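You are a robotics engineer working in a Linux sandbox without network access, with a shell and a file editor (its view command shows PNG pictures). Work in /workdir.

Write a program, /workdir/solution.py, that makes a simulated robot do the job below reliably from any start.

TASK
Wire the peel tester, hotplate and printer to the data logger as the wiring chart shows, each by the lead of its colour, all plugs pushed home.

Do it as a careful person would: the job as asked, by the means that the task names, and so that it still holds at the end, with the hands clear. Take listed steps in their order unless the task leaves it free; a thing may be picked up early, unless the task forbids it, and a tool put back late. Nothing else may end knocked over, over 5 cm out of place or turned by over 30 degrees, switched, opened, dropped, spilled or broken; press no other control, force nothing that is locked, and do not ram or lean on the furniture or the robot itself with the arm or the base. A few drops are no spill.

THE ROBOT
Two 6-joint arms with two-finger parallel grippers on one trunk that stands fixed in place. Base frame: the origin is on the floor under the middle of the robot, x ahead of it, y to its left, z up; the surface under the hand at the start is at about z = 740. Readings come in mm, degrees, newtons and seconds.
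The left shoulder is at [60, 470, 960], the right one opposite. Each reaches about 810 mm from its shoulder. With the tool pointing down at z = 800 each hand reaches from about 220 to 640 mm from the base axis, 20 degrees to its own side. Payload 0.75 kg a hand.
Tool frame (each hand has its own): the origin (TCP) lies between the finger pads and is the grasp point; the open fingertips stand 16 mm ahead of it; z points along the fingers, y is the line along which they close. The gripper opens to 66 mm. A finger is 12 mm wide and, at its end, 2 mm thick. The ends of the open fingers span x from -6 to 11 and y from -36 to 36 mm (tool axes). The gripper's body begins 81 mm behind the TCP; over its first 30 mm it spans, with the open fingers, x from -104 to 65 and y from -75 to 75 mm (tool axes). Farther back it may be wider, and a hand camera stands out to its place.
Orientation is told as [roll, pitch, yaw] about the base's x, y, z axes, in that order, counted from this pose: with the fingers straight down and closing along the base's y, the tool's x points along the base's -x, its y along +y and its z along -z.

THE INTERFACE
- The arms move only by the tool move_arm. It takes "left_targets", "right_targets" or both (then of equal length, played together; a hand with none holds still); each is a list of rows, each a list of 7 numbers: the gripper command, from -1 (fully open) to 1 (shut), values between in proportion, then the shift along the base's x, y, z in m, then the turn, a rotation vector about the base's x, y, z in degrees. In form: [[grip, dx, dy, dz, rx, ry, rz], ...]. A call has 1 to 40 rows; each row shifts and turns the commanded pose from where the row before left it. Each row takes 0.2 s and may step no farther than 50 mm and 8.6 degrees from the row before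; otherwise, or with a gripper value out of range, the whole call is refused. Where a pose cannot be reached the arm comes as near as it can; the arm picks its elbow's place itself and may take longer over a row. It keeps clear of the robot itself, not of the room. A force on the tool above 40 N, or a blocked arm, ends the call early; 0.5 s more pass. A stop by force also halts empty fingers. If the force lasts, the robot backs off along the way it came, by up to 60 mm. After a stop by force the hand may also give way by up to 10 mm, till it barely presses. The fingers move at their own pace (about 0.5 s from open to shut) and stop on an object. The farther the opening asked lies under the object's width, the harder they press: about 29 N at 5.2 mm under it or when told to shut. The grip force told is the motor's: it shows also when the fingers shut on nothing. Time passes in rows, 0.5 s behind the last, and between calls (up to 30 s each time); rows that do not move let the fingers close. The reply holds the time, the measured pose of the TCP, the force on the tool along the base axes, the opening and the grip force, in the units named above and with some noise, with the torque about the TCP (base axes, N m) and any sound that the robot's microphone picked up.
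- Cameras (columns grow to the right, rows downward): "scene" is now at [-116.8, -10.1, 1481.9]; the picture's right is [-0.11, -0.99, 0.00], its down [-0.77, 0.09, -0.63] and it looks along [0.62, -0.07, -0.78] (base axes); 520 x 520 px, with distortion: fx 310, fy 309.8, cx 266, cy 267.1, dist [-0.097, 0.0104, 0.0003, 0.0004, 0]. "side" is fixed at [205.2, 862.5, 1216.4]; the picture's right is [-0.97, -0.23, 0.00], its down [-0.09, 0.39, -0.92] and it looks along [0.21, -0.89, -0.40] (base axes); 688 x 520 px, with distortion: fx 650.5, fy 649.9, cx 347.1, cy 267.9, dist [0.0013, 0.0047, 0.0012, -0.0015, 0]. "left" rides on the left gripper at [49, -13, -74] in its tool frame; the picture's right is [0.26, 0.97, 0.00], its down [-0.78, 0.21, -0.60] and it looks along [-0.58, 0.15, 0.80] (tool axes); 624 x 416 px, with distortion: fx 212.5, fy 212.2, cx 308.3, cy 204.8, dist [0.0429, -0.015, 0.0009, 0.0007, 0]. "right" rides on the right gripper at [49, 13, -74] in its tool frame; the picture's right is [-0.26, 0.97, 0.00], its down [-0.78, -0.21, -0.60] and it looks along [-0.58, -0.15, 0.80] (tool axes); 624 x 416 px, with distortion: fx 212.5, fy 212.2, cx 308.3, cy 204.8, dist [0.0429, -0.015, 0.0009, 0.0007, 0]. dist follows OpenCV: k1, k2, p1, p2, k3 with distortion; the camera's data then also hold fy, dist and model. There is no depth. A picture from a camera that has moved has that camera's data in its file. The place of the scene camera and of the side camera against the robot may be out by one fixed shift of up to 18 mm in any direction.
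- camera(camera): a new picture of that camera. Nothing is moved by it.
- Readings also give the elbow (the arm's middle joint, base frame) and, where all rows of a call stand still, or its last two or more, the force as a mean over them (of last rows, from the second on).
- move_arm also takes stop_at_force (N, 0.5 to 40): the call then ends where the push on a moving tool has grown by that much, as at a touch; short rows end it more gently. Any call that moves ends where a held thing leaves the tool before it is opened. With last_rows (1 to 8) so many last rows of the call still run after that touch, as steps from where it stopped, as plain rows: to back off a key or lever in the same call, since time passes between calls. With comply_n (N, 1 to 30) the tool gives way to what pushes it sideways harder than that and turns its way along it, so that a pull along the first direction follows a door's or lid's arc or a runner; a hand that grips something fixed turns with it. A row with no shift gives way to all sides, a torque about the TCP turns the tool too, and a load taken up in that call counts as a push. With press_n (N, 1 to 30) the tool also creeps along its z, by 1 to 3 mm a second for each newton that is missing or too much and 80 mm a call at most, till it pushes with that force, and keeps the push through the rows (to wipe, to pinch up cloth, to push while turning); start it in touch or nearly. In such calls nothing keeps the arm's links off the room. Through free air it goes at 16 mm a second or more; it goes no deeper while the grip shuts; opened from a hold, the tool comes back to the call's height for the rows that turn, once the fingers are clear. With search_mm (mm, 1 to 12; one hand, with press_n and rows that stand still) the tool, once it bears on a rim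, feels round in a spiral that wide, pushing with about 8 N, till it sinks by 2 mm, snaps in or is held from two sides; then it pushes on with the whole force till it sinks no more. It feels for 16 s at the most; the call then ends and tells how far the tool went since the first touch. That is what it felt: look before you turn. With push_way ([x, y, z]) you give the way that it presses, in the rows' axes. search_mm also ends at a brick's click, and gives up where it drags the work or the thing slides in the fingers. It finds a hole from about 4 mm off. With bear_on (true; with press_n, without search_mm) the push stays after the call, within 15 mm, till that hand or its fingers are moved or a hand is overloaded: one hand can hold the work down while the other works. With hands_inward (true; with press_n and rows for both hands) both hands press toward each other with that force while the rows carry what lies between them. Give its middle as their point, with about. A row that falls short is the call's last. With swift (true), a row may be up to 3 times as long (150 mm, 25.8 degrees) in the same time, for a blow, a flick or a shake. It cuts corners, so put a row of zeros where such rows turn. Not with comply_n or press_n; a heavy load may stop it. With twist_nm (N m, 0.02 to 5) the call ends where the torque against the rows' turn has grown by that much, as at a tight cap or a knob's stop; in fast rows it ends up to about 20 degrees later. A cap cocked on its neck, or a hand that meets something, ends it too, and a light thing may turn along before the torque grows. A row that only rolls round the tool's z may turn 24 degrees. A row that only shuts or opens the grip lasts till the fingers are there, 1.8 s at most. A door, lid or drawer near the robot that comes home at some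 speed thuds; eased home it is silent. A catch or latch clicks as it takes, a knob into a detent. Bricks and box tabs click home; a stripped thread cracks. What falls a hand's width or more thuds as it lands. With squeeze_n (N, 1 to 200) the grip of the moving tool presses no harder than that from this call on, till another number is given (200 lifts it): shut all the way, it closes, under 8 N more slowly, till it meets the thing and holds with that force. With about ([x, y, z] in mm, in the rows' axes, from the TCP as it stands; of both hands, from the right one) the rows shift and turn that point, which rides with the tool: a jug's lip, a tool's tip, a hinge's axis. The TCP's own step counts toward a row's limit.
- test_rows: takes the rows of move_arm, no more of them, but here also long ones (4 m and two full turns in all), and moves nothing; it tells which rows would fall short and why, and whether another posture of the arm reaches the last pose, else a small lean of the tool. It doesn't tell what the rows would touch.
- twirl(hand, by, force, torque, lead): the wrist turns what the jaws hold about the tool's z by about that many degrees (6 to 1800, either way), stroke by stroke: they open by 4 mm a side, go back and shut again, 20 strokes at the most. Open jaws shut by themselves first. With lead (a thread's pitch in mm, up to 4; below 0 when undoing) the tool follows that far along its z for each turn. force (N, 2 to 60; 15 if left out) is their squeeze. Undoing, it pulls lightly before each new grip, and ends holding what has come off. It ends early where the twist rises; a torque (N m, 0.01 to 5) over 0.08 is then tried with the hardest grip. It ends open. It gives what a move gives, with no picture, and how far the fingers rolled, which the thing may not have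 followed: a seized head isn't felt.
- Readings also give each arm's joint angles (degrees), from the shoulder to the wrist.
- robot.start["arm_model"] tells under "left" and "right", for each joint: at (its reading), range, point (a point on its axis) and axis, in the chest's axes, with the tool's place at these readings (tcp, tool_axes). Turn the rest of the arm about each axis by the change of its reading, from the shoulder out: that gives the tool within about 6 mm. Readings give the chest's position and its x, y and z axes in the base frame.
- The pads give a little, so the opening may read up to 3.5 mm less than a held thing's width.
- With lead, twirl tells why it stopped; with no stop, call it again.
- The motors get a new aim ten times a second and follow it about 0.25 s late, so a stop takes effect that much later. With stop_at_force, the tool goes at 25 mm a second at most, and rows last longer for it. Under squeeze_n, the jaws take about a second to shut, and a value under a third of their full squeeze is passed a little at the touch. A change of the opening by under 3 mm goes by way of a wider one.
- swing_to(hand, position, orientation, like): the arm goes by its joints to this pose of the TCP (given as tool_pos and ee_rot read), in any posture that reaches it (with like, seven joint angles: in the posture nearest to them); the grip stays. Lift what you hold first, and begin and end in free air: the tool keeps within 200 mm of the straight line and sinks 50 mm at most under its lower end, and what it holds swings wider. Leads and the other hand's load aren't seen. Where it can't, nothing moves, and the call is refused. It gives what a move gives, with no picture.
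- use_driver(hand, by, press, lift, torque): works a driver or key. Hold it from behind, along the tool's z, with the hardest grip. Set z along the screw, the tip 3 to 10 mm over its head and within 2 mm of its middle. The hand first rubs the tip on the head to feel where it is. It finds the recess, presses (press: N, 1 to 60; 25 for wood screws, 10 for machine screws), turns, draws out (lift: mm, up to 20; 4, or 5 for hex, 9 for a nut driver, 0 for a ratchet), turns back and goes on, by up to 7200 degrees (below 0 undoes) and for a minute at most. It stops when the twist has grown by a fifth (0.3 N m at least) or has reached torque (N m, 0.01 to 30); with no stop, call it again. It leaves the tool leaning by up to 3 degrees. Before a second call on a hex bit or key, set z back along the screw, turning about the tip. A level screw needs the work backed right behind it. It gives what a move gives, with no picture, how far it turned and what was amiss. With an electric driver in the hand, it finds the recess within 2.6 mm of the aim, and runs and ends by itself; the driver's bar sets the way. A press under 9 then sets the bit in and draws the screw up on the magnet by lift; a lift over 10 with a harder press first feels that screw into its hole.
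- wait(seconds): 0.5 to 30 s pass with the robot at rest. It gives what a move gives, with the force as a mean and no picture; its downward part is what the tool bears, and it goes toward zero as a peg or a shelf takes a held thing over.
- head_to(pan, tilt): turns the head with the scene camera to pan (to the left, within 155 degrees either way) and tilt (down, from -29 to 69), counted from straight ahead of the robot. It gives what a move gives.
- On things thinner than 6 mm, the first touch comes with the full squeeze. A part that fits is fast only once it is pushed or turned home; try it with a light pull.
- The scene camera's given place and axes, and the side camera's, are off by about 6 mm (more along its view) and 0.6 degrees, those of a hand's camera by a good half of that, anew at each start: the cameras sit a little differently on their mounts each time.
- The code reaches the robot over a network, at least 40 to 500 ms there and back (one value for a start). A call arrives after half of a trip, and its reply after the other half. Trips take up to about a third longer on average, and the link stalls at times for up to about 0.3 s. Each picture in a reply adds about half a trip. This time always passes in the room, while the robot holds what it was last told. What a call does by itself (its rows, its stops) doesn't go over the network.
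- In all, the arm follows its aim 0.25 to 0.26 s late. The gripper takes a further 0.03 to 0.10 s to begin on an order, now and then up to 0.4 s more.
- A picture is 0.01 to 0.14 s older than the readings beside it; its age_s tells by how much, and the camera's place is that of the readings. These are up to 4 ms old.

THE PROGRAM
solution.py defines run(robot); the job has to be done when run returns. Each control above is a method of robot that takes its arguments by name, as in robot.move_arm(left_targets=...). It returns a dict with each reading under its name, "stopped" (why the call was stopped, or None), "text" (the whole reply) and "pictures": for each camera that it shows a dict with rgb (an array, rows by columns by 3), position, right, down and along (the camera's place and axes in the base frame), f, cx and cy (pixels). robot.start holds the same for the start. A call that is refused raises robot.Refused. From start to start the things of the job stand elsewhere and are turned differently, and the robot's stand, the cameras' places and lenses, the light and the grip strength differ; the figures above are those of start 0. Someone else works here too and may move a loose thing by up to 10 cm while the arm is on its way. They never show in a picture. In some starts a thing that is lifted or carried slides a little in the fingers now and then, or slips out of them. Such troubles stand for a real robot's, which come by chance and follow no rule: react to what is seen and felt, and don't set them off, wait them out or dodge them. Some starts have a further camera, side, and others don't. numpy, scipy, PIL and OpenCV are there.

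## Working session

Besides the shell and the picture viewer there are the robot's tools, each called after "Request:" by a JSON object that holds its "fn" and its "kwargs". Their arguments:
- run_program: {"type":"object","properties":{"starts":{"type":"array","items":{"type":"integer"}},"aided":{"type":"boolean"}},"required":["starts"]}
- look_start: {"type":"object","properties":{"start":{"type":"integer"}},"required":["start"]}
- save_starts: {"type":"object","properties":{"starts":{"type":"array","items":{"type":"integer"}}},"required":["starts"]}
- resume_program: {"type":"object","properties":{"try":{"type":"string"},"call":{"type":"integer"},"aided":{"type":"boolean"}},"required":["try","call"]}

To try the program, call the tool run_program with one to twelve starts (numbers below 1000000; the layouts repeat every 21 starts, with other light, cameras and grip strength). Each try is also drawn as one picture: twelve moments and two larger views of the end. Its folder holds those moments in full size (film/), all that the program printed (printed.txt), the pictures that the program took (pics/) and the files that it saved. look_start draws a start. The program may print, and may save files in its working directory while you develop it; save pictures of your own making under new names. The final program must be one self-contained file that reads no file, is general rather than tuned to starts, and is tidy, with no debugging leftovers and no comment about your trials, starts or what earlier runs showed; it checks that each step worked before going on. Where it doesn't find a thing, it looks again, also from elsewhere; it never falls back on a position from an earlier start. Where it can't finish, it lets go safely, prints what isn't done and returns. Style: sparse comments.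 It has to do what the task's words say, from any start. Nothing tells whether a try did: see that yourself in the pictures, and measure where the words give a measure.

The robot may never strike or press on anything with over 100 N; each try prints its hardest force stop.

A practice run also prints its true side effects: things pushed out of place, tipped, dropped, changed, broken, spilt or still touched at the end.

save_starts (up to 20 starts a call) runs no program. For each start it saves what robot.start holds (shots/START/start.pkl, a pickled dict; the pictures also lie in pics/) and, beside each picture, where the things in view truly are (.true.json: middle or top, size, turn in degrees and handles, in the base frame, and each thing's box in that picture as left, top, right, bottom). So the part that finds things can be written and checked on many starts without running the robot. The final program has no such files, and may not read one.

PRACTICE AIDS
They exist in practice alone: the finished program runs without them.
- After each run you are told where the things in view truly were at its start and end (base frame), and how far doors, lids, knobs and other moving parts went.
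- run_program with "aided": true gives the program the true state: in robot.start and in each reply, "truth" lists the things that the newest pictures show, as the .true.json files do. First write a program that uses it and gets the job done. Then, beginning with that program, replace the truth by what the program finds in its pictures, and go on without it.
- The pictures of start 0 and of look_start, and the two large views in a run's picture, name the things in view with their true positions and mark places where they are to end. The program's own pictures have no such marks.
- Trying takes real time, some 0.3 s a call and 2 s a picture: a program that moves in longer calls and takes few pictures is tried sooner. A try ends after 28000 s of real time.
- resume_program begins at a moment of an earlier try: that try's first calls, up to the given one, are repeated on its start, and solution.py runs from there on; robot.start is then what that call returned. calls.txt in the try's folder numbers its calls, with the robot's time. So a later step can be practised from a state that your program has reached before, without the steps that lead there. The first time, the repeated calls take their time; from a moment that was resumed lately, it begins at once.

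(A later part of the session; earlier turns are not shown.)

```bash
cd /workdir && cat src/p4_plug.py src/p4z_chart.py src/p5_rig.py
```

```text
# ---------------------------------------------------------------- plugs

# A plug's frame: origin in the middle of its body, x toward its tip. Half sizes of the body and of the tip.
SHAPES = {'jack': ((13.4, 6, 6), (7, 1.75, 1.75)), 'barrel': ((13.8, 6.5, 6.5), (5, 2.75, 2.75)),
          'net': ((13.3, 7.5, 6), (6.5, 6, 4))}
# Span of hues and usual saturation.
COLOURS = {'red': (-22, 10, 0.6), 'orange': (11, 34, 0.68), 'yellow': (35, 75, 0.62), 'green': (105, 175, 0.4),
           'blue': (-165, -115, 0.62), 'black': None}
CORNERS = np.array(list(itertools.product((1, -1), repeat=3)), float)


@functools.lru_cache
def plug_parts(kind):
    """Point clouds of the rounded body, the strain relief and the tip."""
    body, tip = SHAPES[kind]
    ball = np.array([p for p in itertools.product((0, 0.5, 1), repeat=3) if max(p) == 1])
    ball /= norm(ball, axis=1)[:, None]
    ring = np.array([turn([a, 0, 0])[:, 1] for a in range(0, 360, 20)])
    return ((CORNERS[:, None] * (np.array(body) + 2.6 * (ball - 1))).reshape(-1, 3),
            np.r_[4 * ring - [body[0], 0, 0], 3 * ring - [body[0] + 11, 0, 0]],
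            CORNERS * tip + [body[0] + tip[0], 0, 0])


def table_grid(row, step, height=0.):
    """Points over the table in front of the row of instruments."""
    x, y = np.meshgrid(np.arange(-330, 20, step), np.arange(-620, 620, step), indexing='ij')
    return row @ np.stack([x, y, np.full(x.shape, TABLE + height - row.p[2])], -1)


def balanced(view, row):
    """The picture in units of the table's grey."""
    uv = view.project(table_grid(row, 6)[7:-5])
    seen = view.at(uv)[view.at(uv, view.free) > 0.99]
    if len(seen) < 100:
        seen = view.rgb[view.free > 0]
    return view.rgb / (np.median(seen, axis=0) + 1).astype(np.float32)


def tint(rgb, colour):
    """How surely each pixel shows the colour, from 0 to about 1, and a measure of it that mixes linearly."""
    light = rgb.max(-1)
    r, g, b = np.moveaxis(rgb, -1, 0)
    x, y = r - (g + b) / 2, 0.866 * (g - b)
    saturation = np.hypot(x, y) / (0.85 * light + 0.2)
    if colour == 'black':
        return np.clip(-np.log(0.85 * light + 0.1) - 2 * np.maximum(saturation - 0.12, 0), 0, 2), -light
    hue, (low, high, usual) = np.degrees(np.arctan2(y, x)), COLOURS[colour]
    way = turn([0, 0, (low + high) / 2])[:, 0].tolist()
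    return np.clip(np.minimum(hue - low, high - hue) / 5 + 0.5, 0, 1) * saturation / usual, way[0] * x + way[1] * y


@functools.lru_cache
def plug_kernel(yaw):
    """Weights on a 2 mm grid that answer to a plug's body, bare beside and ahead, with its lead behind."""
    grid = np.stack(np.meshgrid(*[2. * np.arange(-20, 21)] * 2, indexing='ij'), -1) @ turn([0, 0, yaw])[:2, :2]
    kernel = np.zeros((41, 41))
    for weight, x, y, half_x, half_y in ((1, 0, 0, 11, 5.5), (-0.7, 0, 15, 13, 3), (-0.3, 21, 0, 3, 6),
                                         (0.3, -25, 0, 8, 2.5), (-0.3, -25, 12, 8, 3)):
        patch = np.clip((half_x - abs(grid[..., 0] - x)) / 2 + 0.5, 0, 1) * np.clip(
            (half_y - abs(abs(grid[..., 1]) - y)) / 2 + 0.5, 0, 1)
        kernel += weight * patch / patch.sum()
    return kernel.astype(np.float32)


def spot_plugs(view, row, count):
    """Scores and frames of what looks most like plugs on the table."""
    grid = table_grid(row, 2, 7)
    uv = view.project(grid)
    free = (view.at(uv, view.free) > 0.99) & (norm(grid - view.pose.p, axis=2) < view.range)
    image = cv2.morphologyEx(np.minimum(view.at(uv, view.signal), 1.2), cv2.MORPH_TOPHAT, np.ones((1, 125), np.uint8))
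    yaws = range(0, 360, 15)
    scores = np.array([cv2.filter2D(image, -1, plug_kernel(yaw), borderType=cv2.BORDER_REPLICATE) for yaw in yaws])
    best = scores.max(0) * cv2.erode(free.astype(np.uint8), np.ones((7, 7), np.uint8))
    best[-14:] = 0
    found = []
    for _ in range(count):
        _, top, _, (j, i) = cv2.minMaxLoc(best)
        if top < 0.2:
            break
        yaw = yaws[scores[:, i, j].argmax()]
        cv2.ellipse(best, (j, i), (5, 17), -yaw, 0, 360, 0, -1)
        found.append((top, level(grid[i, j], heading(row.R[:, 0]) + yaw)))
    return found


def outline(view, frame, kind):
    """Points of the plug that lie on its outline in this view, their pixels and the outward normals."""
    to_camera = view.pose.inv() @ frame
    parts = plug_parts(kind)
    flat = [view.pixels(to_camera @ part).astype(np.float32) for part in parts]
    rims = [cv2.convexHull(uv, returnPoints=False).ravel() for uv in flat]
    tip_in_front = to_camera.inv().p[0] > SHAPES[kind][0][0]
    spacing = cv2.arcLength(flat[0][rims[0]], True) / 90 + 1e-3
    found = []
    for k, others in ((0, (1, 2) if tip_in_front else (1,)), (1, (0,))):
        loop = np.r_[rims[k], rims[k][0]]
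        run = np.r_[0, np.cumsum(norm(np.diff(flat[k][loop], axis=0), axis=1))]
        spots = np.linspace(0, run[-1], int(np.clip(run[-1] / spacing, 8, 90)), endpoint=False)
        points = np.array([np.interp(spots, run, axis) for axis in parts[k][loop].T]).T
        uv = view.pixels(to_camera @ points)
        along = np.roll(uv, -1, 0) - np.roll(uv, 1, 0)
        normals = along[:, ::-1] * [1, -1] / (norm(along, axis=1)[:, None] + 1e-9)
        keep = np.ones(len(uv), bool) if k == 0 else points[:, 0] > parts[1][:, 0].min() + 1
        for other in others:
            keep &= [cv2.pointPolygonTest(flat[other][rims[other]], tuple(p), True) < -1.5 for p in uv]
        found.append((points[keep], uv[keep], normals[keep]))
    return [np.concatenate(x) for x in zip(*found)]


def lead_side(view, frame, shifts=0.):
    """How much more of the colour shows behind the plug than ahead of it."""
    line = np.outer(np.arange(21, 30, 2), [1, 0, 0])
    behind, ahead = (view.at(view.project(frame @ (k * line)) + shifts, view.signal) for k in (-1, 1))
    return (np.minimum(behind, 0.8) - np.minimum(ahead, 0.8)).mean(-1)


def match_plug(view, frames, kind, reach):
    """Slides each frame's outline over the picture. Gives the frame, moved in its plane, that fits best."""
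    best = (-np.inf, frames[0])
    shifts = np.stack(np.meshgrid(*[np.arange(-reach, reach + 1, 1.5)] * 2), -1).reshape(-1, 1, 2)
    for frame in frames:
        _, uv, normals = outline(view, frame, kind)
        if len(uv) < 20:
            continue
        uv, normals = uv[::2] + shifts, normals[::2]
        fall = view.at(uv - 1.8 * normals, view.signal) - view.at(uv + 1.8 * normals, view.signal)
        score = (np.clip(fall, -0.3, 0.6) * (view.at(uv, view.free) > 0.99)).mean(1)
        score += 0.15 * lead_side(view, frame, shifts)
        if score.max() > best[0]:
            slopes = (view.slopes(view.pose.inv() @ frame.p) @ view.pose.R.T @ frame.R)[:, :2]
            best = (score.max(), frame @ Pose([*np.linalg.lstsq(slopes, shifts[score.argmax(), 0], rcond=0.1)[0], 0]))
    return best[1]


def edges(view, frame, kind, reach):
    """Looks for the plug's edge across its outline. Gives points, normals, edge pixels and the share found."""
    points, uv, normals = outline(view, frame, kind)
    if len(points) < 20:
        return points[:0], normals[:0], uv[:0], 0.
    steps = np.arange(-reach - 2.5, reach + 2.6, 0.5)
    profile = view.at(uv[:, None] + steps[:, None] * normals[:, None], view.signal)
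    fall = (profile[:, :-2] - profile[:, 2:])[:, 3:-3]
    contrast = profile[:, :-8] - profile[:, 8:]
    offsets = steps[4:-4]
    merit = fall * np.clip(contrast / (profile[:, :-8] + 0.05) / 0.6, 0, 1) * (1 - 0.5 * (offsets / reach) ** 2)
    peaks = fall[:, 1:-1] >= np.maximum(fall[:, :-2], fall[:, 2:])
    rows, best = np.arange(len(uv)), 1 + (merit[:, 1:-1] * peaks).argmax(1)
    before, peak, after = (fall[rows, best + k] for k in (-1, 0, 1))
    offset = offsets[best] + 0.25 * np.clip((after - before) / np.maximum(2 * peak - before - after, 1e-3), -1, 1)
    good = (contrast[rows, best] > 0.18) & peaks[rows, best - 1]
    for _ in range(2):
        mix = view.at(uv[:, None] + (offset[:, None] + np.linspace(-2, 2, 9))[..., None] * normals[:, None], view.linear)
        inside, outside = mix[:, 0], mix[:, -1]
        offset += np.clip(4.5 * (mix.mean(1) - (inside + outside) / 2) / np.maximum(inside - outside, 0.03), -0.7, 0.7)
    pixels = uv + offset[:, None] * normals
    good &= view.at(pixels, view.free) > 0.99
    return points[good], normals[good], pixels[good], np.mean(good & (np.abs(offset) < 1.2))


class Plug:
    """Where a plug is thought to be: its frame, the covariance of a nudge of it, and how much outline fitted."""

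    def __init__(self, kind, frame, cover, share=0.):
        self.kind, self.frame, self.share = kind, frame, share
        self.cover = np.diag(np.square(cover, dtype=float)) if np.ndim(cover) == 1 else cover

    def loosened(self, spread):
        return Plug(self.kind, self.frame, self.cover + np.diag(np.square(spread)), self.share)

    def seen_from(self, pose):
        return Plug(self.kind, pose.inv() @ self.frame, self.cover, self.share)

    def drawn_to(self, frame, spread):
        """Takes in that the plug lies at frame, within spread."""
        gain = self.cover @ np.linalg.inv(self.cover + np.diag(np.square(spread)))
        return Plug(self.kind, self.frame.nudged(gain @ self.frame.nudge_to(frame)), self.cover - gain @ self.cover,
                    self.share)

    def fitted(self, view, reaches=(5, 3, 2), start=None):
        """Takes in the outline in this view, which may be blurred outward all round."""
        frame, prior = start or self.frame, np.eye(7) / 0.6 ** 2
        prior[:6, :6] = np.linalg.inv(self.cover)
        for reach in reaches:
            points, normals, pixels, _ = edges(view, frame, self.kind, reach)
            if len(points) < 12:
                return Plug(self.kind, self.frame, self.cover)
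            blur = 0.
            for scale in (reach, reach / 2, reach / 3):
                to_camera = view.pose.inv() @ frame
                c = to_camera @ points
                miss = ((pixels - view.pixels(c)) * normals).sum(1) - blur
                J = np.c_[(normals[:, None] @ view.slopes(c) @ to_camera.R @ motion_slopes(points))[:, 0], np.ones(len(c))]
                JW = J.T / (1 + (miss / scale) ** 2 / 2) ** 2
                step = np.linalg.solve(JW @ J + prior, JW @ miss + prior @ np.r_[frame.nudge_to(self.frame), -blur])
                frame, blur = frame.nudged(step[:6]), blur + step[6]
        return Plug(self.kind, frame, np.linalg.inv(JW @ J + prior)[:6, :6], edges(view, frame, self.kind, 2)[3])


def lying(frame, kind):
    return level([*frame.p[:2], TABLE + SHAPES[kind][0][2]], heading(frame.R[:, 0]))


def loose_plugs(view, row, kind):
    """What may be plugs on the table in a near view, best first."""
    plugs = []
    for _, guess in spot_plugs(view, row, 5):
        guess = lying(guess, kind)
        guesses = [guess.nudged([0, 0, 0, 0, 0, a + b]) for a in (0, 180) for b in (-24, -12, 0, 12, 24)]
        guess = match_plug(view, guesses, kind, 15)
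        plug = Plug(kind, guess, [10, 10, 2.5, 8, 6, 15]).fitted(view)
        if lead_side(view, plug.frame) > 0.15 and filling(view, plug) > 0.5:
            plugs.append(plug)
    plugs.sort(key=lambda plug: -plug.share)
    return [plug for i, plug in enumerate(plugs) if all(norm(plug.frame.p - other.frame.p) > 11 for other in plugs[:i])]


def lattice(*axes):
    return np.stack(np.meshgrid(*axes, indexing='ij'), -1).reshape(-1, 3).astype(float)


def filling(view, plug):
    """The share of the plug's body that shows its colour."""
    uv = view.project(plug.frame @ lattice(range(-11, 12, 2), (-3.5, 0, 3.5), (-3, 0, 3)))
    return np.mean(view.at(uv, view.signal) > 0.4)


def trace_lead(view, plug):
    """Level frames along the lead behind the plug, each pointing toward the plug."""
    frame = lying(plug.frame @ Pose([-20, 0, 0]), 'jack')
    ahead, frames = lattice(range(-20, -3, 2), (0, -6, 6), (-3,)), [frame]
    for _ in range(18):
        options = [frame.nudged([0, 0, 0, 0, 0, a]) for a in range(-20, 21, 4)]
        uv = view.project(np.array([option @ ahead for option in options]))
        signal = (np.minimum(view.at(uv, view.signal), 1) * view.at(uv, view.free)).reshape(len(options), -1, 3)
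        scores = signal.mean(1) @ [1, -0.5, -0.5]
        if scores.max() < 0.15:
            break
        frame = options[scores.argmax()] @ Pose([-8, 0, 0])
        frames.append(frame)
    return frames

# ---------------------------------------------------------------- the wiring chart

# A row of the chart holds a device's socket, a bar in the lead's colour and, this far right, the logger's socket.
CHART_SPAN = 215.
CHART_STEP = 1.5
LOGGER_SOCKETS = [label for label in SOCKETS if SOCKETS[label][0] == LOGGER]
DEVICE_SOCKETS = [label for label in SOCKETS if label not in LOGGER_SOCKETS]


@functools.lru_cache
def chart_word(label, blur):
    advance = sum(FONT[c][0] + KERNING.get(label[i:i + 2], 0) for i, c in enumerate(label))
    size = min(18.5, 28 * (64 if label in LOGGER_SOCKETS else 74) / advance)
    image = np.full((17 * FINE, 49 * FINE), 250, np.uint8)
    write(image, label, 24.5 * FINE, 8.5 * FINE, FINE * size / CHART_STEP, 60)
    return cv2.resize(cv2.GaussianBlur(image.astype(np.float32), (0, 0), blur * FINE), (49, 17), interpolation=cv2.INTER_AREA)


def read_chart(view, guess):
    """For each device socket, how well its row shows each logger socket and each colour. Zero where it is hidden."""
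    grid, span = plane_grid(330, 165, CHART_STEP), round(CHART_SPAN / CHART_STEP)
    blur = round(0.4 * norm(guess.p - view.pose.p) / view.f[0] / CHART_STEP, 1)
    best = (-np.inf,)
    for depth, yaw in itertools.product(range(-60, 61, 15), (-5, 0, 5)):
        frame = level([depth, 0, 0], yaw)
        frame = Pose(guess.p + frame.p, frame.R @ guess.R)
        image, free = flatten(view, frame, grid)
        clear = cv2.erode(free, np.ones((17, 49), np.uint8))[8:-8, 24:-24]
        left, right = (np.array([cv2.matchTemplate(image, chart_word(label, blur), cv2.TM_CCOEFF_NORMED) * clear
                                 for label in labels]) for labels in (DEVICE_SOCKETS, LOGGER_SOCKETS))
        columns = [cv2.dilate(words.max(1), np.ones((1, 3), np.uint8)).sum(0) for words in (left, right)]
        score = columns[0][:-span] + columns[1][span:]
        if score.max() > best[0]:
            best = (score.max(), score.argmax(), frame, left, right)
    _, x, frame, left, right = best
    sockets, colours = np.zeros((2, len(DEVICE_SOCKETS), len(COLOURS)))
    for i, word in enumerate(left[:, :, max(x - 2, 0):x + 3].max(2)):
        y = word.argmax()
        if word[y] < 0.5:
            continue
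        sockets[i] = right[:, max(y - 3, 0):y + 4, x + span - 4:x + span + 5].max((1, 2))
        bar = view.project(frame @ (grid[y + 8, x + 24] + lattice([0], range(-160, -50, 5), [-7.5])))
        paper = view.project(frame @ (grid[y + 8, x + 24] + lattice([0], range(-170, -44, 5), [2, 8, 13])))
        white = np.percentile(view.at(paper), 85, axis=0)
        colours[i] = [np.median(tint(1.7 * view.at(bar) / white, c)[0] * view.at(bar, view.free)) for c in COLOURS]
    note('chart', best[0], frame.p, grid[y + 8, x + 24], left[:, :, x - 2:x + 3].max((1, 2)))  #dbg
    return np.array([sockets * (sockets.max(1, keepdims=True) > 0.5), colours])


def best_match(scores):
    """The column that suits each row, and the least that a swap of two would lose."""
    order = linear_sum_assignment(-scores)[1]
    loss = np.diag(scores[:, order])[:, None] - scores[:, order]
    return order, np.min(loss + loss.T + 9 * np.eye(len(order)))

# ---------------------------------------------------------------- the rig

class Rig:
    def __init__(self, robot):
        self.robot = robot
        self.frames = {}
        self.obstacles = {'walls': (Pose(), [(-1e3, 1e3, 690, 1e3, 0, 2e3), (-1e3, 1e3, -1e3, -690, 0, 2e3)])}
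        self.arms = {hand: Arm(robot, hand, self.obstacles) for hand in HANDS}
        self.panels = {name: Panel(name) for name in PANELS}
        self.calibration = Calibration(self.arms.values(), self.frames)

    def park(self, arm):
        here, rest = arm.pose, tool_pose([320, 490 * arm.side, TABLE + 220])
        if norm(here.p - rest.p) > 40:
            self.travel(arm, rest, low=130, rest=0)

    def route(self, arm, goal, step=40., low=0.):
        """Poses on a way to goal: straight if that is clear, else higher up or farther back."""
        here = arm.pose
        for height, back in itertools.product((low, low + 45, 120, 170, 0), (0, 40, 90)):
            ends = [Pose([p.p[0] - back, p.p[1], max(p.p[2], TABLE + height)], p.R) for p in (here, goal)]
            goals = [p for p, q in zip(ends, (here, goal)) if norm(p.p - q.p) > 1] + [goal]
            if arm.plan(goals, step) is not None:
                return goals

    def travel(self, arm, goal, step=40., low=0., **options):
        for _ in range(2):
            goals = self.route(arm, goal, step, low)
            if goals is None:
                raise Trouble('the %s arm has no way there' % arm.hand)
            arm.go(*goals, step=step, **options)
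            if norm(arm.pose.p - goal.p) < 25:
                return
        raise Trouble('the %s arm did not get there' % arm.hand)

    def take(self, arm):
        """Gets the other arm out of this one's way."""
        for other in self.arms.values():
            if other is not arm:
                self.park(other)

    def overview(self):
        for arm in self.arms.values():
            self.park(arm)
        self.scene = View(self.robot.camera(camera='scene')['pictures']['scene'], np.inf)

    @property
    def row(self):
        return self.frames[LOGGER]

    def socket(self, label):
        name, u, _ = SOCKETS[label]
        return self.frames[name] @ Pose([0, -u, 0])

    def sight(self, view, reaches=(6, 2), spread=(6, 6, 6, 2, 2, 2)):
        """Feeds the known panels in this view to the calibration."""
        total = 0
        for name, frame in list(self.frames.items()):
            frame, information, count = track_panel(view, self.panels[name], frame, reaches, spread)
            if count >= 4:
                note('  sight', name, count, self.frames[name].nudge_to(frame))  #dbg
                self.calibration.add(view, name, frame, information)
                total += count
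        if total:
            self.calibrate(view)
        return total

    def discover(self, view, name, guess, *search):
        panel = self.panels[name]
        score, frame = search_panel(view, panel, guess, *search)
        if score < 0.5:
            return False
        frame, information, count = track_panel(view, panel, frame, (8, 4, 2), [20, 20, 20, 6, 6, 6])
        note('  discover', name, score, count, len(panel.patches), frame.p, turn_of(frame.R))  #dbg
        if count < 0.7 * len(panel.patches):
            return False
        self.calibration.add(view, name, frame, information)
        self.calibrate(view)
        return True

    def calibrate(self, view):
        self.calibration.solve()
        self.obstacles.update({name: (frame, CASINGS[name]) for name, frame in self.frames.items()})
        view.arm.place(view)

    def aim(self, arm, target, distance, yaw, tilt, lean=0.):
        """The tool's pose from which target shows beside the fingers, at that distance from the camera."""
        R = tool_pose(target, yaw, tilt, lean).R
        return Pose(target - R @ (arm.mount.p + distance * np.array([-0.2, -0.05 * arm.side, 0.98])), R)

    def visit(self, arm, pose, low=0.):
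        """A view from that pose, if the arm gets there."""
        if arm.reach(pose, 66, 10) is not None:
            self.take(arm)
            arm.asked_opening = 66.
            with contextlib.suppress(Trouble):
                self.travel(arm, pose, low=low, rest=2)
                return arm.look()

    def find_logger(self, arm):
        for x, y, yaw in ((370, 60, 0), (430, 60, 0), (370, 150, 10), (370, 0, -15), (310, 60, 0), (400, -60, 0)):
            view = self.visit(arm, tool_pose([x, y * arm.side, TABLE + 150], yaw * arm.side, 55))
            if view is None:
                continue
            if LOGGER in self.frames:
                guess, depths, yaws = self.row, (-15, 0, 15), (-5, 0, 5)
            else:
                guess, depths, yaws = level([x, 0, TABLE + SOCKET_HEIGHT], 0), np.arange(40, 250, 16), range(-15, 16, 6)
            if self.discover(view, LOGGER, guess, 160, depths, (-5, 0, 5), yaws):
                return
        raise Trouble('the data logger was not found')

    def survey(self, arm, shift):
        """Finds the instruments on this arm's side and calibrates the arm on them."""
        self.find_logger(arm)
        side = arm.side
        for along, distance, yaw, tilt, lean in ((20, 170, -10, 58, 0), (60, 170, 15, 45, 20), (60, 190, -30, 38, -10),
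                                                 (190, 180, 10, 55, 0), (290, 180, 18, 55, 0), (380, 180, 27, 55, 0),
                                                 (300, 200, 35, 40, 0), (330, 200, -25, 35, 0)):
            place = self.row @ Pose([0, (along + shift) * side, 0])
            view = self.visit(arm, self.aim(arm, place.p, distance, heading(place.R[:, 0]) + yaw * side, tilt, lean * side))
            note('survey', arm.hand, along, view is not None)  #dbg
            if view is None:
                continue
            self.sight(view, (10, 4, 2), (10, 10, 10, 4, 4, 4))
            for name in PANELS:
                if name not in self.frames and along > 150:
                    self.discover(view, name, place, 110, (-28, -14, 0, 14, 28), (0,), (-6, 0, 6))

    def find_instruments(self):
        self.overview()
        for shift in (0, 45, -45):
            for arm in self.arms.values():
                self.survey(arm, shift)
            if len(self.frames) == len(PANELS):
                return
        raise Trouble('not all of the instruments were found')

    def chart_views(self, chart):
        self.overview()
        yield self.scene
        for tilt, distance, across in ((50, 330, -50), (40, 280, -100), (58, 380, 0), (45, 260, 30)):
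            for arm in self.arms.values():
                yield self.visit(arm, self.aim(arm, chart @ [0, across, 0], distance, -8 * arm.side, tilt))

    def read_wiring(self):
        """Reads the chart behind the logger from ever more places until it is clear. Gives colour and sockets by lead."""
        chart = self.row @ Pose([255, 0, 130], turn([0, 30, 0]))
        same_kind = [[SOCKETS[a][2] == SOCKETS[b][2] for b in LOGGER_SOCKETS] for a in DEVICE_SOCKETS]
        readings = []
        for view in filter(None, self.chart_views(chart)):
            readings.append(read_chart(view, chart))
            sockets, colours = np.sum(readings, axis=0)
            (sockets, socket_margin), (colours, colour_margin) = best_match(sockets + same_kind), best_match(colours)
            note('wiring', sockets, socket_margin, colours, colour_margin)  #dbg
            if socket_margin > 0.09 and colour_margin > 1:
                return [(list(COLOURS)[c], LOGGER_SOCKETS[s], d) for c, s, d in zip(colours, sockets, DEVICE_SOCKETS)]
        raise Trouble('the wiring chart could not be read')
```

```bash
cd /workdir && cat src/p2_panel.py src/dev_rec.py build.py e7.py e9.py lg dev.py ed.py
```

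```text
# ---------------------------------------------------------------- front panels

# Stroke font, 28 units high: advance width and polylines of each letter.
FONT = {
    'A': (29.6, '4.5,2.5 13,25 16.5,25 25,2.5|8,9.5 22,9.5'),
    'B': (29.6, '6,2.5 6,25.5 19,25.5 23.5,23 23,18 19,14.5 6,14.5|19,15 24.5,11 25,5 19,2 6,2.5'),
    'C': (29.6, '25,22.5 20.5,25.5 13,26 7,23 4.5,14 7,5.5 13.5,2 20.5,2.5 25,6'),
    'D': (29.6, '5.5,2.5 5.5,25.5 16,25.5 22.5,22.5 25.5,14 22.5,5.5 16.5,2.5 5.5,2.5'),
    'E': (27.3, '22.5,26 5.5,25.5 5.5,2.5 23,2|5.5,14 21,14'),
    'G': (31.9, '25.5,22.5 21,25.5 14,26.5 7,23 4,14 7,5 14,2 21,2 26.5,5.5 27,11.5 20,12.5'),
    'H': (29.6, '6,2.5 6,25.5|24,2.5 24,25.5|6,14.5 24,14.5'),
    'I': (11.4, '5.5,2 5.5,26'),
    'L': (25.0, '6,25.5 5.5,2.5 21,2'),
    'M': (34.1, '5.5,3 6,25.5 8,25.5 17,3.5 26.5,25 28,25.5 28.5,3'),
    'N': (29.6, '5.5,2.5 5.5,25.5 7.5,25 21.5,3 24,2.5 24.5,25.5'),
    'O': (31.9, '14,26 7,23 4,14 7.5,4.5 16,1.5 24.5,4.5 28,14 25,23 18,26 14,26'),
    'P': (27.3, '6,2.5 5.5,25.5 18,25.5 22.5,22.5 23,16 18.5,12.5 5.5,12'),
    'R': (29.6, '5.5,2.5 5.5,25 18.5,25.5 24,22.5 24,17 19.5,12.5 5.5,13|17,12.5 24,2.5'),
    'S': (27.3, '22.5,24 18,26 9,25.5 5,21.5 7,17 21.5,12.5 24,7 18.5,2 9.5,2.5 5,5'),
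    'T': (25.0, '3.5,25.5 21.5,25.5|12.5,25.5 12.5,2.5'),
    'U': (29.6, '5,25.5 5.5,8 8,3.5 15,2 21.5,4 24,8.5 24,25.5'),
    'V': (27.3, '4,25.5 13,2.5 14.5,2.5 23.5,25.5'),
    '1': (22.8, '5.5,23 11,25 12.5,25.5 12.5,2.5|5.5,2.5 18.5,2.5'),
    '2': (22.8, '4.5,23 9,26 15,25.5 18,21.5 16.5,16.5 6.5,7.5 4,3 18,2.5'),
    '3': (22.8, '4.5,23.5 8.5,26 15,25.5 18,21.5 15,15 10.5,14.5|15,14 19,7.5 15.5,2.5 8.5,2 4,5'),
    ' ': (11.4, ''),
}
KERNING = {'AT': -3, 'TA': -3, 'AV': -3, 'A ': -2.3, 'L ': -0.7, ' T': -0.7}

# A panel's frame: origin in its middle at socket height, x into it, z up; u = -y runs to the right.
# Plate width, foot of the red stripe, height of the labels, the name's place and size, and
# for each socket its label, place, kind and letter size.
LOGGER = 'DATA LOGGER'
PANELS = {
    'PEEL TESTER': (248, 25.2, 17.15, (-22.3, 7.65),
                    [('LOAD', -40, 'jack', 8.0), ('TRAVEL', 20, 'jack', 5.75), ('MOTOR', 80, 'barrel', 6.1)]),
    LOGGER: (258, 30, 21.25, (-21.65, 7.45),
             [('CH 1', -105, 'jack', 9.53), ('CH 2', -63, 'jack', 9.53), ('CH 3', -21, 'jack', 9.53),
              ('OUT 1', 21, 'barrel', 7.73), ('OUT 2', 63, 'barrel', 7.73), ('NET', 105, 'net', 9.76)]),
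    'HOTPLATE': (128, 25.2, 17.15, (-22.3, 7.65), [('PROBE', -32, 'jack', 6.34), ('HEATER', 32, 'barrel', 5.58)]),
    'PRINTER': (88, 25.2, 17.15, (-22.3, 7.8), [('DATA', 0, 'net', 8.58)]),
}
SOCKETS = {label: (name, u, kind) for name, panel in PANELS.items() for label, u, kind, _ in panel[4]}
SOCKET_HEIGHT = 35.
FINE = 8


def write(image, text, x, y, size, shade):
    starts = np.cumsum([0] + [FONT[c][0] + KERNING.get(text[i:i + 2], 0) for i, c in enumerate(text)])
    k = size / 28
    for c, start in zip(text, starts - starts[-1] / 2):
        for stroke in filter(None, FONT[c][1].split('|')):
            p = np.array([point.split(',') for point in stroke.split()], float)
            line = np.c_[x + k * (p[:, 0] + start), y - k * (p[:, 1] - 14)]
            cv2.polylines(image, [np.rint(16 * line).astype(np.int32)], False, shade,
                          max(1, round(5.5 * k - 1)), cv2.LINE_AA, 4)


def plane_grid(half_u, half_v, step, u0=0., v0=0.):
    nu, nv = round(half_u / step), round(half_v / step)
    u, v = np.meshgrid(u0 + step * np.arange(-nu, nu + 1), v0 - step * np.arange(-nv, nv + 1))
    return np.stack([np.zeros_like(u), -u, v], -1)


class Panel:
    def __init__(self, name):
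        self.name = name
        self.width, stripe, label_v, (name_v, name_size), sockets = PANELS[name]
        grid = plane_grid(self.width / 2, 36, 1 / FINE)
        u, v = -grid[..., 1], grid[..., 2]
        self.origin = np.array([u.shape[1] - 1, u.shape[0] - 1]) / 2
        image = np.full(u.shape, 250, np.uint8)
        image[(v > stripe) & (v < stripe + 2.8)] = 75
        write(image, name, *self.spot(-0.2, name_v), FINE * name_size, 92)
        half = 0.43 * name_size * len(name)
        self.patches = [(x, name_v + 0.5, 8, 6) for x in np.linspace(6 - half, half - 6, 2 + int(half // 8))]
        for label, x, kind, size in sockets:
            write(image, label, *self.spot(x - 0.15, label_v), FINE * size, 60)
            if kind == 'net':
                image[(abs(u - x) < 9.5) & (abs(v) < 9.5)] = 135
                image[(abs(u - x) < 6.3) & (abs(v) < 4.3)] = 30
            else:
                image[np.hypot(u - x, v) < 7] = 135
                image[np.hypot(u - x, v) < (2 if kind == 'jack' else 3)] = 20
            self.patches += [(x, 0, 11, 11), (x - 9, label_v, 9, 7), (x + 9, label_v, 9, 7)]
        self.image = image.astype(np.float32)
        self.blurred = {}

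    def spot(self, u, v):
        return self.origin[0] + FINE * u, self.origin[1] - FINE * v

    def template(self, grid, blur):
        blur = round(blur * 4) / 4 or 0.25
        if blur not in self.blurred:
            self.blurred[blur] = cv2.GaussianBlur(self.image, (0, 0), blur * FINE)
        x, y = self.spot(-grid[..., 1], grid[..., 2])
        return cv2.remap(self.blurred[blur], x.astype(np.float32), y.astype(np.float32), cv2.INTER_LINEAR,
                         borderMode=cv2.BORDER_REPLICATE)


def correlate(image, free, template, share):
    """Normalised correlation over the free pixels, where these hold that share of the template's pattern."""
    t = template - template.mean()
    i = (image - (image * free).sum() / (free.sum() + 1)) * free
    one = np.ones_like(t)
    n, st, stt, si, sii, sit = (cv2.matchTemplate(a.astype(np.float32), b, cv2.TM_CCORR) for a, b in
                                ((free, one), (free, t), (free, t * t), (i, one), (i * i, one), (i, t)))
    n = np.maximum(n, 1)
    var_t, var_i = np.maximum(stt - st * st / n, 0), np.maximum(sii - si * si / n, 0)
    score = (sit - st * si / n) / np.sqrt(var_t * (var_i + n) + 1e-6)
    return np.where(var_t > share * (t * t).sum(), score, -1), var_t / (t * t).sum()


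def flatten(view, frame, grid):
    uv = view.project(frame @ grid)
    return view.at(uv).mean(-1), (view.at(uv, view.free) > 0.99).astype(np.float32)


def search_panel(view, panel, frame, reach_u, depths, rolls, yaws):
    """Looks for the panel around frame. Gives the score and the frame that fit best."""
    step = 1.5
    template = panel.template(plane_grid(panel.width / 2 - 2, 28, step), 1.75)
    template = template - cv2.GaussianBlur(template, (0, 0), 5)
    grid = plane_grid(panel.width / 2 + reach_u, 65, step)
    best = (-1, frame)
    for depth, roll, yaw in itertools.product(depths, rolls, yaws):
        guess = frame.nudged([depth, 0, 0, 0, 0, yaw]).nudged([0, 0, 0, roll, 0, 0])
        image, free = flatten(view, guess, grid)
        image = cv2.GaussianBlur(np.log(image + 10) * free, (0, 0), 1) / (cv2.GaussianBlur(free, (0, 0), 1) + 1e-3)
        image -= cv2.GaussianBlur(image * free, (0, 0), 5) / (cv2.GaussianBlur(free, (0, 0), 5) + 1e-3)
        score, seen = correlate(100 * np.clip(image, -0.4, 0.25), free, template, 0.4)
        _, top, _, (x, y) = cv2.minMaxLoc(score * seen ** 0.3)
        if top > best[0]:
            best = (top, guess @ Pose(grid[y + template.shape[0] // 2, x + template.shape[1] // 2]))
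    return best


def match_patches(view, panel, frame, reach, patches=None):
    """Points of the panel, and the pixels at which they show."""
    points, pixels = [], []
    for u, v, half_u, half_v in patches or panel.patches:
        c = view.pose.inv() @ (frame @ [0, -u, v])
        if not view.at(view.pixels(c[None]), np.ones_like(view.free))[0] > 0.99:
            continue
        grain = 1 / np.linalg.svd((view.slopes(c) @ view.pose.R.T @ frame.R)[:, 1:])[1]
        if grain[1] > 2.6:
            continue
        step = max(1 / 3, reach / 12)
        template = panel.template(plane_grid(half_u, half_v, step, u, v), max(0.4 * grain.sum(), step))
        margin = round(reach / step)
        grid = plane_grid((round(half_u / step) + margin) * step, (round(half_v / step) + margin) * step, step, u, v)
        score, _ = correlate(*flatten(view, frame, grid), template, 0.45)
        _, top, _, (x, y) = cv2.minMaxLoc(score)
        around = score[max(y - 1, 0):y + 2, max(x - 1, 0):x + 2]
        if top < 0.8 or around.size < 9 or around.min() < 0:
            continue
        slope = np.array([around[1, 2] - around[1, 0], around[2, 1] - around[0, 1]]) / 2
        mixed = (around[0, 0] + around[2, 2] - around[0, 2] - around[2, 0]) / 4
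        bend = np.array([[around[1, 0] + around[1, 2] - 2 * top, mixed], [mixed, around[0, 1] + around[2, 1] - 2 * top]])
        if np.linalg.eigvalsh(bend)[1] > -0.012 * step ** 2:
            continue
        du, dv = step * (np.array([x, y]) - margin - np.linalg.solve(bend, slope))
        points.append([0, -u, v])
        pixels.append(view.project(frame @ [0, -u - du, v - dv]))
    return np.array(points, float).reshape(-1, 3), np.array(pixels).reshape(-1, 2)


def fit_points(view, frame, points, pixels, spread):
    """Moves frame so that its points show at the pixels. Gives it, its information matrix and the inliers."""
    guess, stiffness = frame, np.diag(1 / np.square(spread))
    for scale in (8, 4, 2, 1, 0.6, 0.6):
        to_camera = view.pose.inv() @ frame
        c = to_camera @ points
        miss = pixels - view.pixels(c)
        weight = 1 / (1 + (miss ** 2).sum(1) / scale ** 2) ** 2
        J = (view.slopes(c) @ to_camera.R @ motion_slopes(points)).reshape(-1, 6)
        JW = J.T * np.repeat(weight, 2) / 0.2 ** 2
        frame = frame.nudged(np.linalg.solve(JW @ J + stiffness, JW @ miss.ravel() + stiffness @ frame.nudge_to(guess)))
    return frame, JW @ J, weight > 0.25


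def track_panel(view, panel, frame, reaches, spread):
    """The panel's frame as this view shows it, with its information matrix and the count of patches."""
    for reach in reaches:
        points, pixels = match_patches(view, panel, frame, reach)
        if len(points) == 0:
            return frame, None, 0
        frame, information, inliers = fit_points(view, frame, points, pixels, spread)
    return frame, information, int(inliers.sum())


# ---- development harness
import pickle, sys, types, time, io, traceback
np.set_printoptions(precision=2, suppress=True, linewidth=220)
_log = []
_rec = None
def note(*a):
    _log.append('[%s] ' % (_rec.n if _rec else '') + ' '.join(('%.2f' % x if isinstance(x, float) else str(x)) for x in a).replace('  ', ' '))
    if _rec is None: print(_log[-1])
def _register():
    m = types.ModuleType('sol'); sys.modules['sol'] = m
    for k, v in list(globals().items()):
        if isinstance(v, type) and v.__module__ in (globals().get('__name__'), 'builtins', 'sol') and k[0].isupper():
            try: v.__module__ = 'sol'; setattr(m, k, v)
            except TypeError: pass
class _P(pickle.Pickler):
    def persistent_id(s, o):
        if isinstance(o, Recorder): return 'robot'
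        if isinstance(o, Panel): return 'panel:' + o.name
def _loads(path, robot):
    _register()
    class U(pickle.Unpickler):
        def persistent_load(s, i): return robot if i == 'robot' else Panel(i[6:])
    return U(open(path, 'rb')).load()
def checkpoint(state, tag=''):
    if _rec is None: return
    _register(); note('checkpoint', tag)
    with open('ck_%d.pkl' % _rec.n, 'wb') as f: _P(f).dump(state)
    _rec.dump()
class Recorder:
    def __init__(s, robot, n=0):
        global _rec
        _rec = s
        s._r = robot; s.calls = {}; s.start = robot.start; s.Refused = robot.Refused; s.n = n; s.truth = robot.start.get('truth'); s.t0 = time.time()
    def __getattr__(s, name):
        if name.startswith('_'): raise AttributeError(name)
        def call(**kw):
            s.n += 1; t = time.time()
            r = getattr(s._r, name)(**kw)
            e = {k: v for k, v in r.items() if k != 'pictures'}
            e['pictures'] = {c: {k: v for k, v in p.items() if k != 'rgb'} for c, p in (r.get('pictures') or {}).items()}
            if r.get('truth') is not None: s.truth = r['truth']
            s.calls[s.n] = (name, kw, e, time.time() - t)
            return r
        return call
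    def dump(s):
        pickle.dump(s.calls, open('calls.pkl', 'wb')); open('log.txt', 'w').write('\n'.join(_log) + '\n')
def harness(robot, main, resume=None):
    r = Recorder(robot, resume[1] if resume else 0)
    try:
        if resume: main(r, _loads('/workdir/runs/%s/ck_%d.pkl' % resume, r))
        else: main(r)
    except Exception:
        note(traceback.format_exc()); print(traceback.format_exc()[-700:])
    finally:
        note('wall', time.time() - r.t0, 'in calls', sum(c[3] for c in r.calls.values())); r.dump()
import sys,glob,re
parts=[open(f).read() for f in sorted(glob.glob('src/p*.py'))]
if sys.argv[1]=='final':
    txt=''.join(parts)
    txt=''.join(l for l in txt.splitlines(True) if not l.rstrip().endswith('#dbg'))
else:
    txt=''.join(parts)+open('src/dev_rec.py').read()+'\n'+open(sys.argv[1]).read()
    if len(sys.argv)>2: txt+="\nRESUME=(%r,%d)\n"%(sys.argv[2],int(sys.argv[3]))
    else: txt+="\nRESUME=None\n"
    txt+="def run(robot): harness(robot, main, RESUME)\n"
compile(txt,'solution.py','exec')
open('solution.py','w').write(txt)
print(len(txt.splitlines()),'lines')
CHART = [('red', 'CH 2', 'LOAD'), ('black', 'OUT 1', 'MOTOR'), ('orange', 'OUT 2', 'HEATER'), ('green', 'NET', 'DATA'), ('yellow', 'CH 3', 'PROBE'), ('blue', 'CH 1', 'TRAVEL')]
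def main(robot, job=None):
    if job is None:
        job = Job(robot)
        for a in job.arms.values(): job.park(a)
        for a in job.arms.values(): job.survey(a)
        for n, f in job.frames.items(): note(n, f.p, heading(f.R[:, 0]))
    job.wire_all([Lead(*c) for c in CHART])
    job.overview()
    print('missing', [l for l in SOCKETS if l not in job.plugged])
def truth_of(robot, colour, socket):
    t = [x for x in (robot.truth or []) if x['name'] == colour + ' plug']
    if not t: return None
    x = min(t, key=lambda x: norm(np.array(x['centre']) - socket.p))
    return x['centre'], x['yaw'], x['tilt']

def main(robot, job=None):
    global OFF, CARRY_HEIGHT
    job = Job(robot)
    for a in job.arms.values(): job.park(a)
    for a in job.arms.values(): job.survey(a)
    for colour, label, other in (('black', 'OUT 1', 'MOTOR'), ('red', 'CH 3', 'LOAD'), ('green', 'NET', 'DATA')):
        lead = Lead(colour, label, other)
        lead.labels = (label,)
        try:
            CARRY_HEIGHT = 75
            view, plugs = job.find_plugs(lead)
            plug, arm, tool, lab = job.choose(view, plugs, lead)
            if not job.pick(arm, plug, tool, lead, view): continue
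            for OFF in ((0, 0), (2.5, 0), (-2.5, 0), (0, 2.5), (0, -2.5), None):
                note('TRIAL', label, OFF)
                job.insert(arm, label, lead)
                CARRY_HEIGHT = 0
                note('  truth', truth_of(robot, colour, job.socket(label)))
                if OFF is not None:
                    way = job.socket(label).R[:, 0]
                    p0 = arm.pose.p
                    arm.brace(-way)
                    s = 0; F = 0; last = -2
                    for k in range(25):
                        d = (p0 - arm.pose.p) @ way
                        if d > 18: break
                        more = 4 if d - last < 1.2 else (-4 if F > 0 else 0)
                        arm.creep(-(d + 3 - s) * way, -more * way); s, F, last = d + 3, F + more, d
                    arm.creep(-8 * way, F * way)
            job.park(arm)
            note('  truth', truth_of(robot, colour, job.socket(label)))
        except Trouble as t:
            note('TROUBLE', str(t)); job.recover(lead)
#!/bin/bash
# usage: lg run [grep -v pattern]
d=$(ls -d runs/$1* | tail -1); grep -v "sight\|survey\|discover${2:+\\|$2}" $d/log.txt | sed 's/array(//g; s/np.float64(//g; s/\])/]/g; s/  */ /g' | cut -c1-230
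import glob,os
os.environ['OMP_NUM_THREADS']='1'; os.environ['OPENBLAS_NUM_THREADS']='1'
from lib0 import *
for _f in sorted(glob.glob('src/p*.py'))+['src/dev_rec.py']: exec(compile(open(_f).read(),_f,'exec'))
class Run:
    def __init__(s,name):
        s.dir=sorted(glob.glob(f'runs/{name}*'))[0]; s.calls=pickle.load(open(s.dir+'/calls.pkl','rb'))
        s.cks=sorted(int(f.split('_')[-1][:-4]) for f in glob.glob(s.dir+'/ck_*.pkl')); s.first=min(s.calls)
    def pic(s,n):
        (c,p),=s.calls[n][2]['pictures'].items()
        fs=sorted((f for f in glob.glob(s.dir+'/pics/*.png') if '/000_' not in f),key=lambda f:int(os.path.basename(f).split('_')[0])); ps=s.pics(); f=fs[ps.index(n)+len(fs)-len(ps)]; assert c in f
        return dict(p,rgb=np.array(Image.open(f))[...,:3])
    def pics(s,cam=None): return [n for n,c in s.calls.items() if c[0]=='camera' and (cam is None or c[1]['camera'] in cam)]
    def ck(s,n=None): return _loads(f'{s.dir}/ck_{s.cks[-1] if n is None else n}.pkl',s)
    def camera(s,camera): return {'pictures':{camera:s.pic(s.at)}}
    def view(s,n,rig):
        h=s.calls[n][1]['camera']
        if h not in HANDS: return View(s.pic(n))
        a=rig.arms[h]; m=[k for k in s.calls if k<n and h+'_tool_pos' in s.calls[k][2]]
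        if m: a.read(s.calls[max(m)][2])
        s.at=n; a.robot=s; return a.look()
def moves(run,a,b):
    r=Run(run)
    for k in range(a,b+1):
        c=r.calls[k]
        if c[0]!='move_arm': print(k,c[0],c[1]); continue
        h=[h for h in HANDS if h+'_targets' in c[1]][0]; rows=np.array(c[1][h+'_targets']); e=c[2]
        print(k,h[0],len(rows),'g%.2f'%rows[0,0],(rows.sum(0)[1:4]*1000).round(),'->',np.round(e[h+'_tool_pos']),np.round(e[h+'_ee_rot']),'F',np.round(e[h+'_contact_force']),'q',np.round(e[h+'_joint angles'])[[0,1,3,4,5,6]],e[h+'_opening'],e.get('heard') or '',str(e['stopped'] or '')[10:90])
def show(run,ns,cols=3,size=(480,320)):
    r=Run(run); ims=[]
    for n in ns:
        im=r.pic(n)['rgb']
        if r.calls[n][1]['camera']=='scene':
            v=View(r.pic(n)); c=np.rint(v.project(np.array([420.,0,750]))).astype(int); im=im[max(0,c[1]-110):c[1]+110,max(0,c[0]-165):c[0]+165]
        ims.append(lab(cv2.resize(im,size,interpolation=cv2.INTER_CUBIC if im.shape[1]<size[0] else cv2.INTER_AREA),n))
    save('v/a.png',tile(ims,cols))
def span(run,a,b,**k): show(run,[n for n in Run(run).pics() if a<=n<=b],**k)
def sub(f,a,b,n=1):
    f='src/'+[x for x in __import__('os').listdir('src') if x.startswith(f)][0]
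    s=open(f).read(); assert s.count(a)>=1,(f,a); open(f,'w').write(s.replace(a,b) if n==0 else s.replace(a,b,n))
def between(f,a,b,new):
    f='src/'+[x for x in __import__('os').listdir('src') if x.startswith(f)][0]
    s=open(f).read(); i=s.index(a); j=s.index(b,i+1) if b else len(s); open(f,'w').write(s[:i]+new+s[j:])
```

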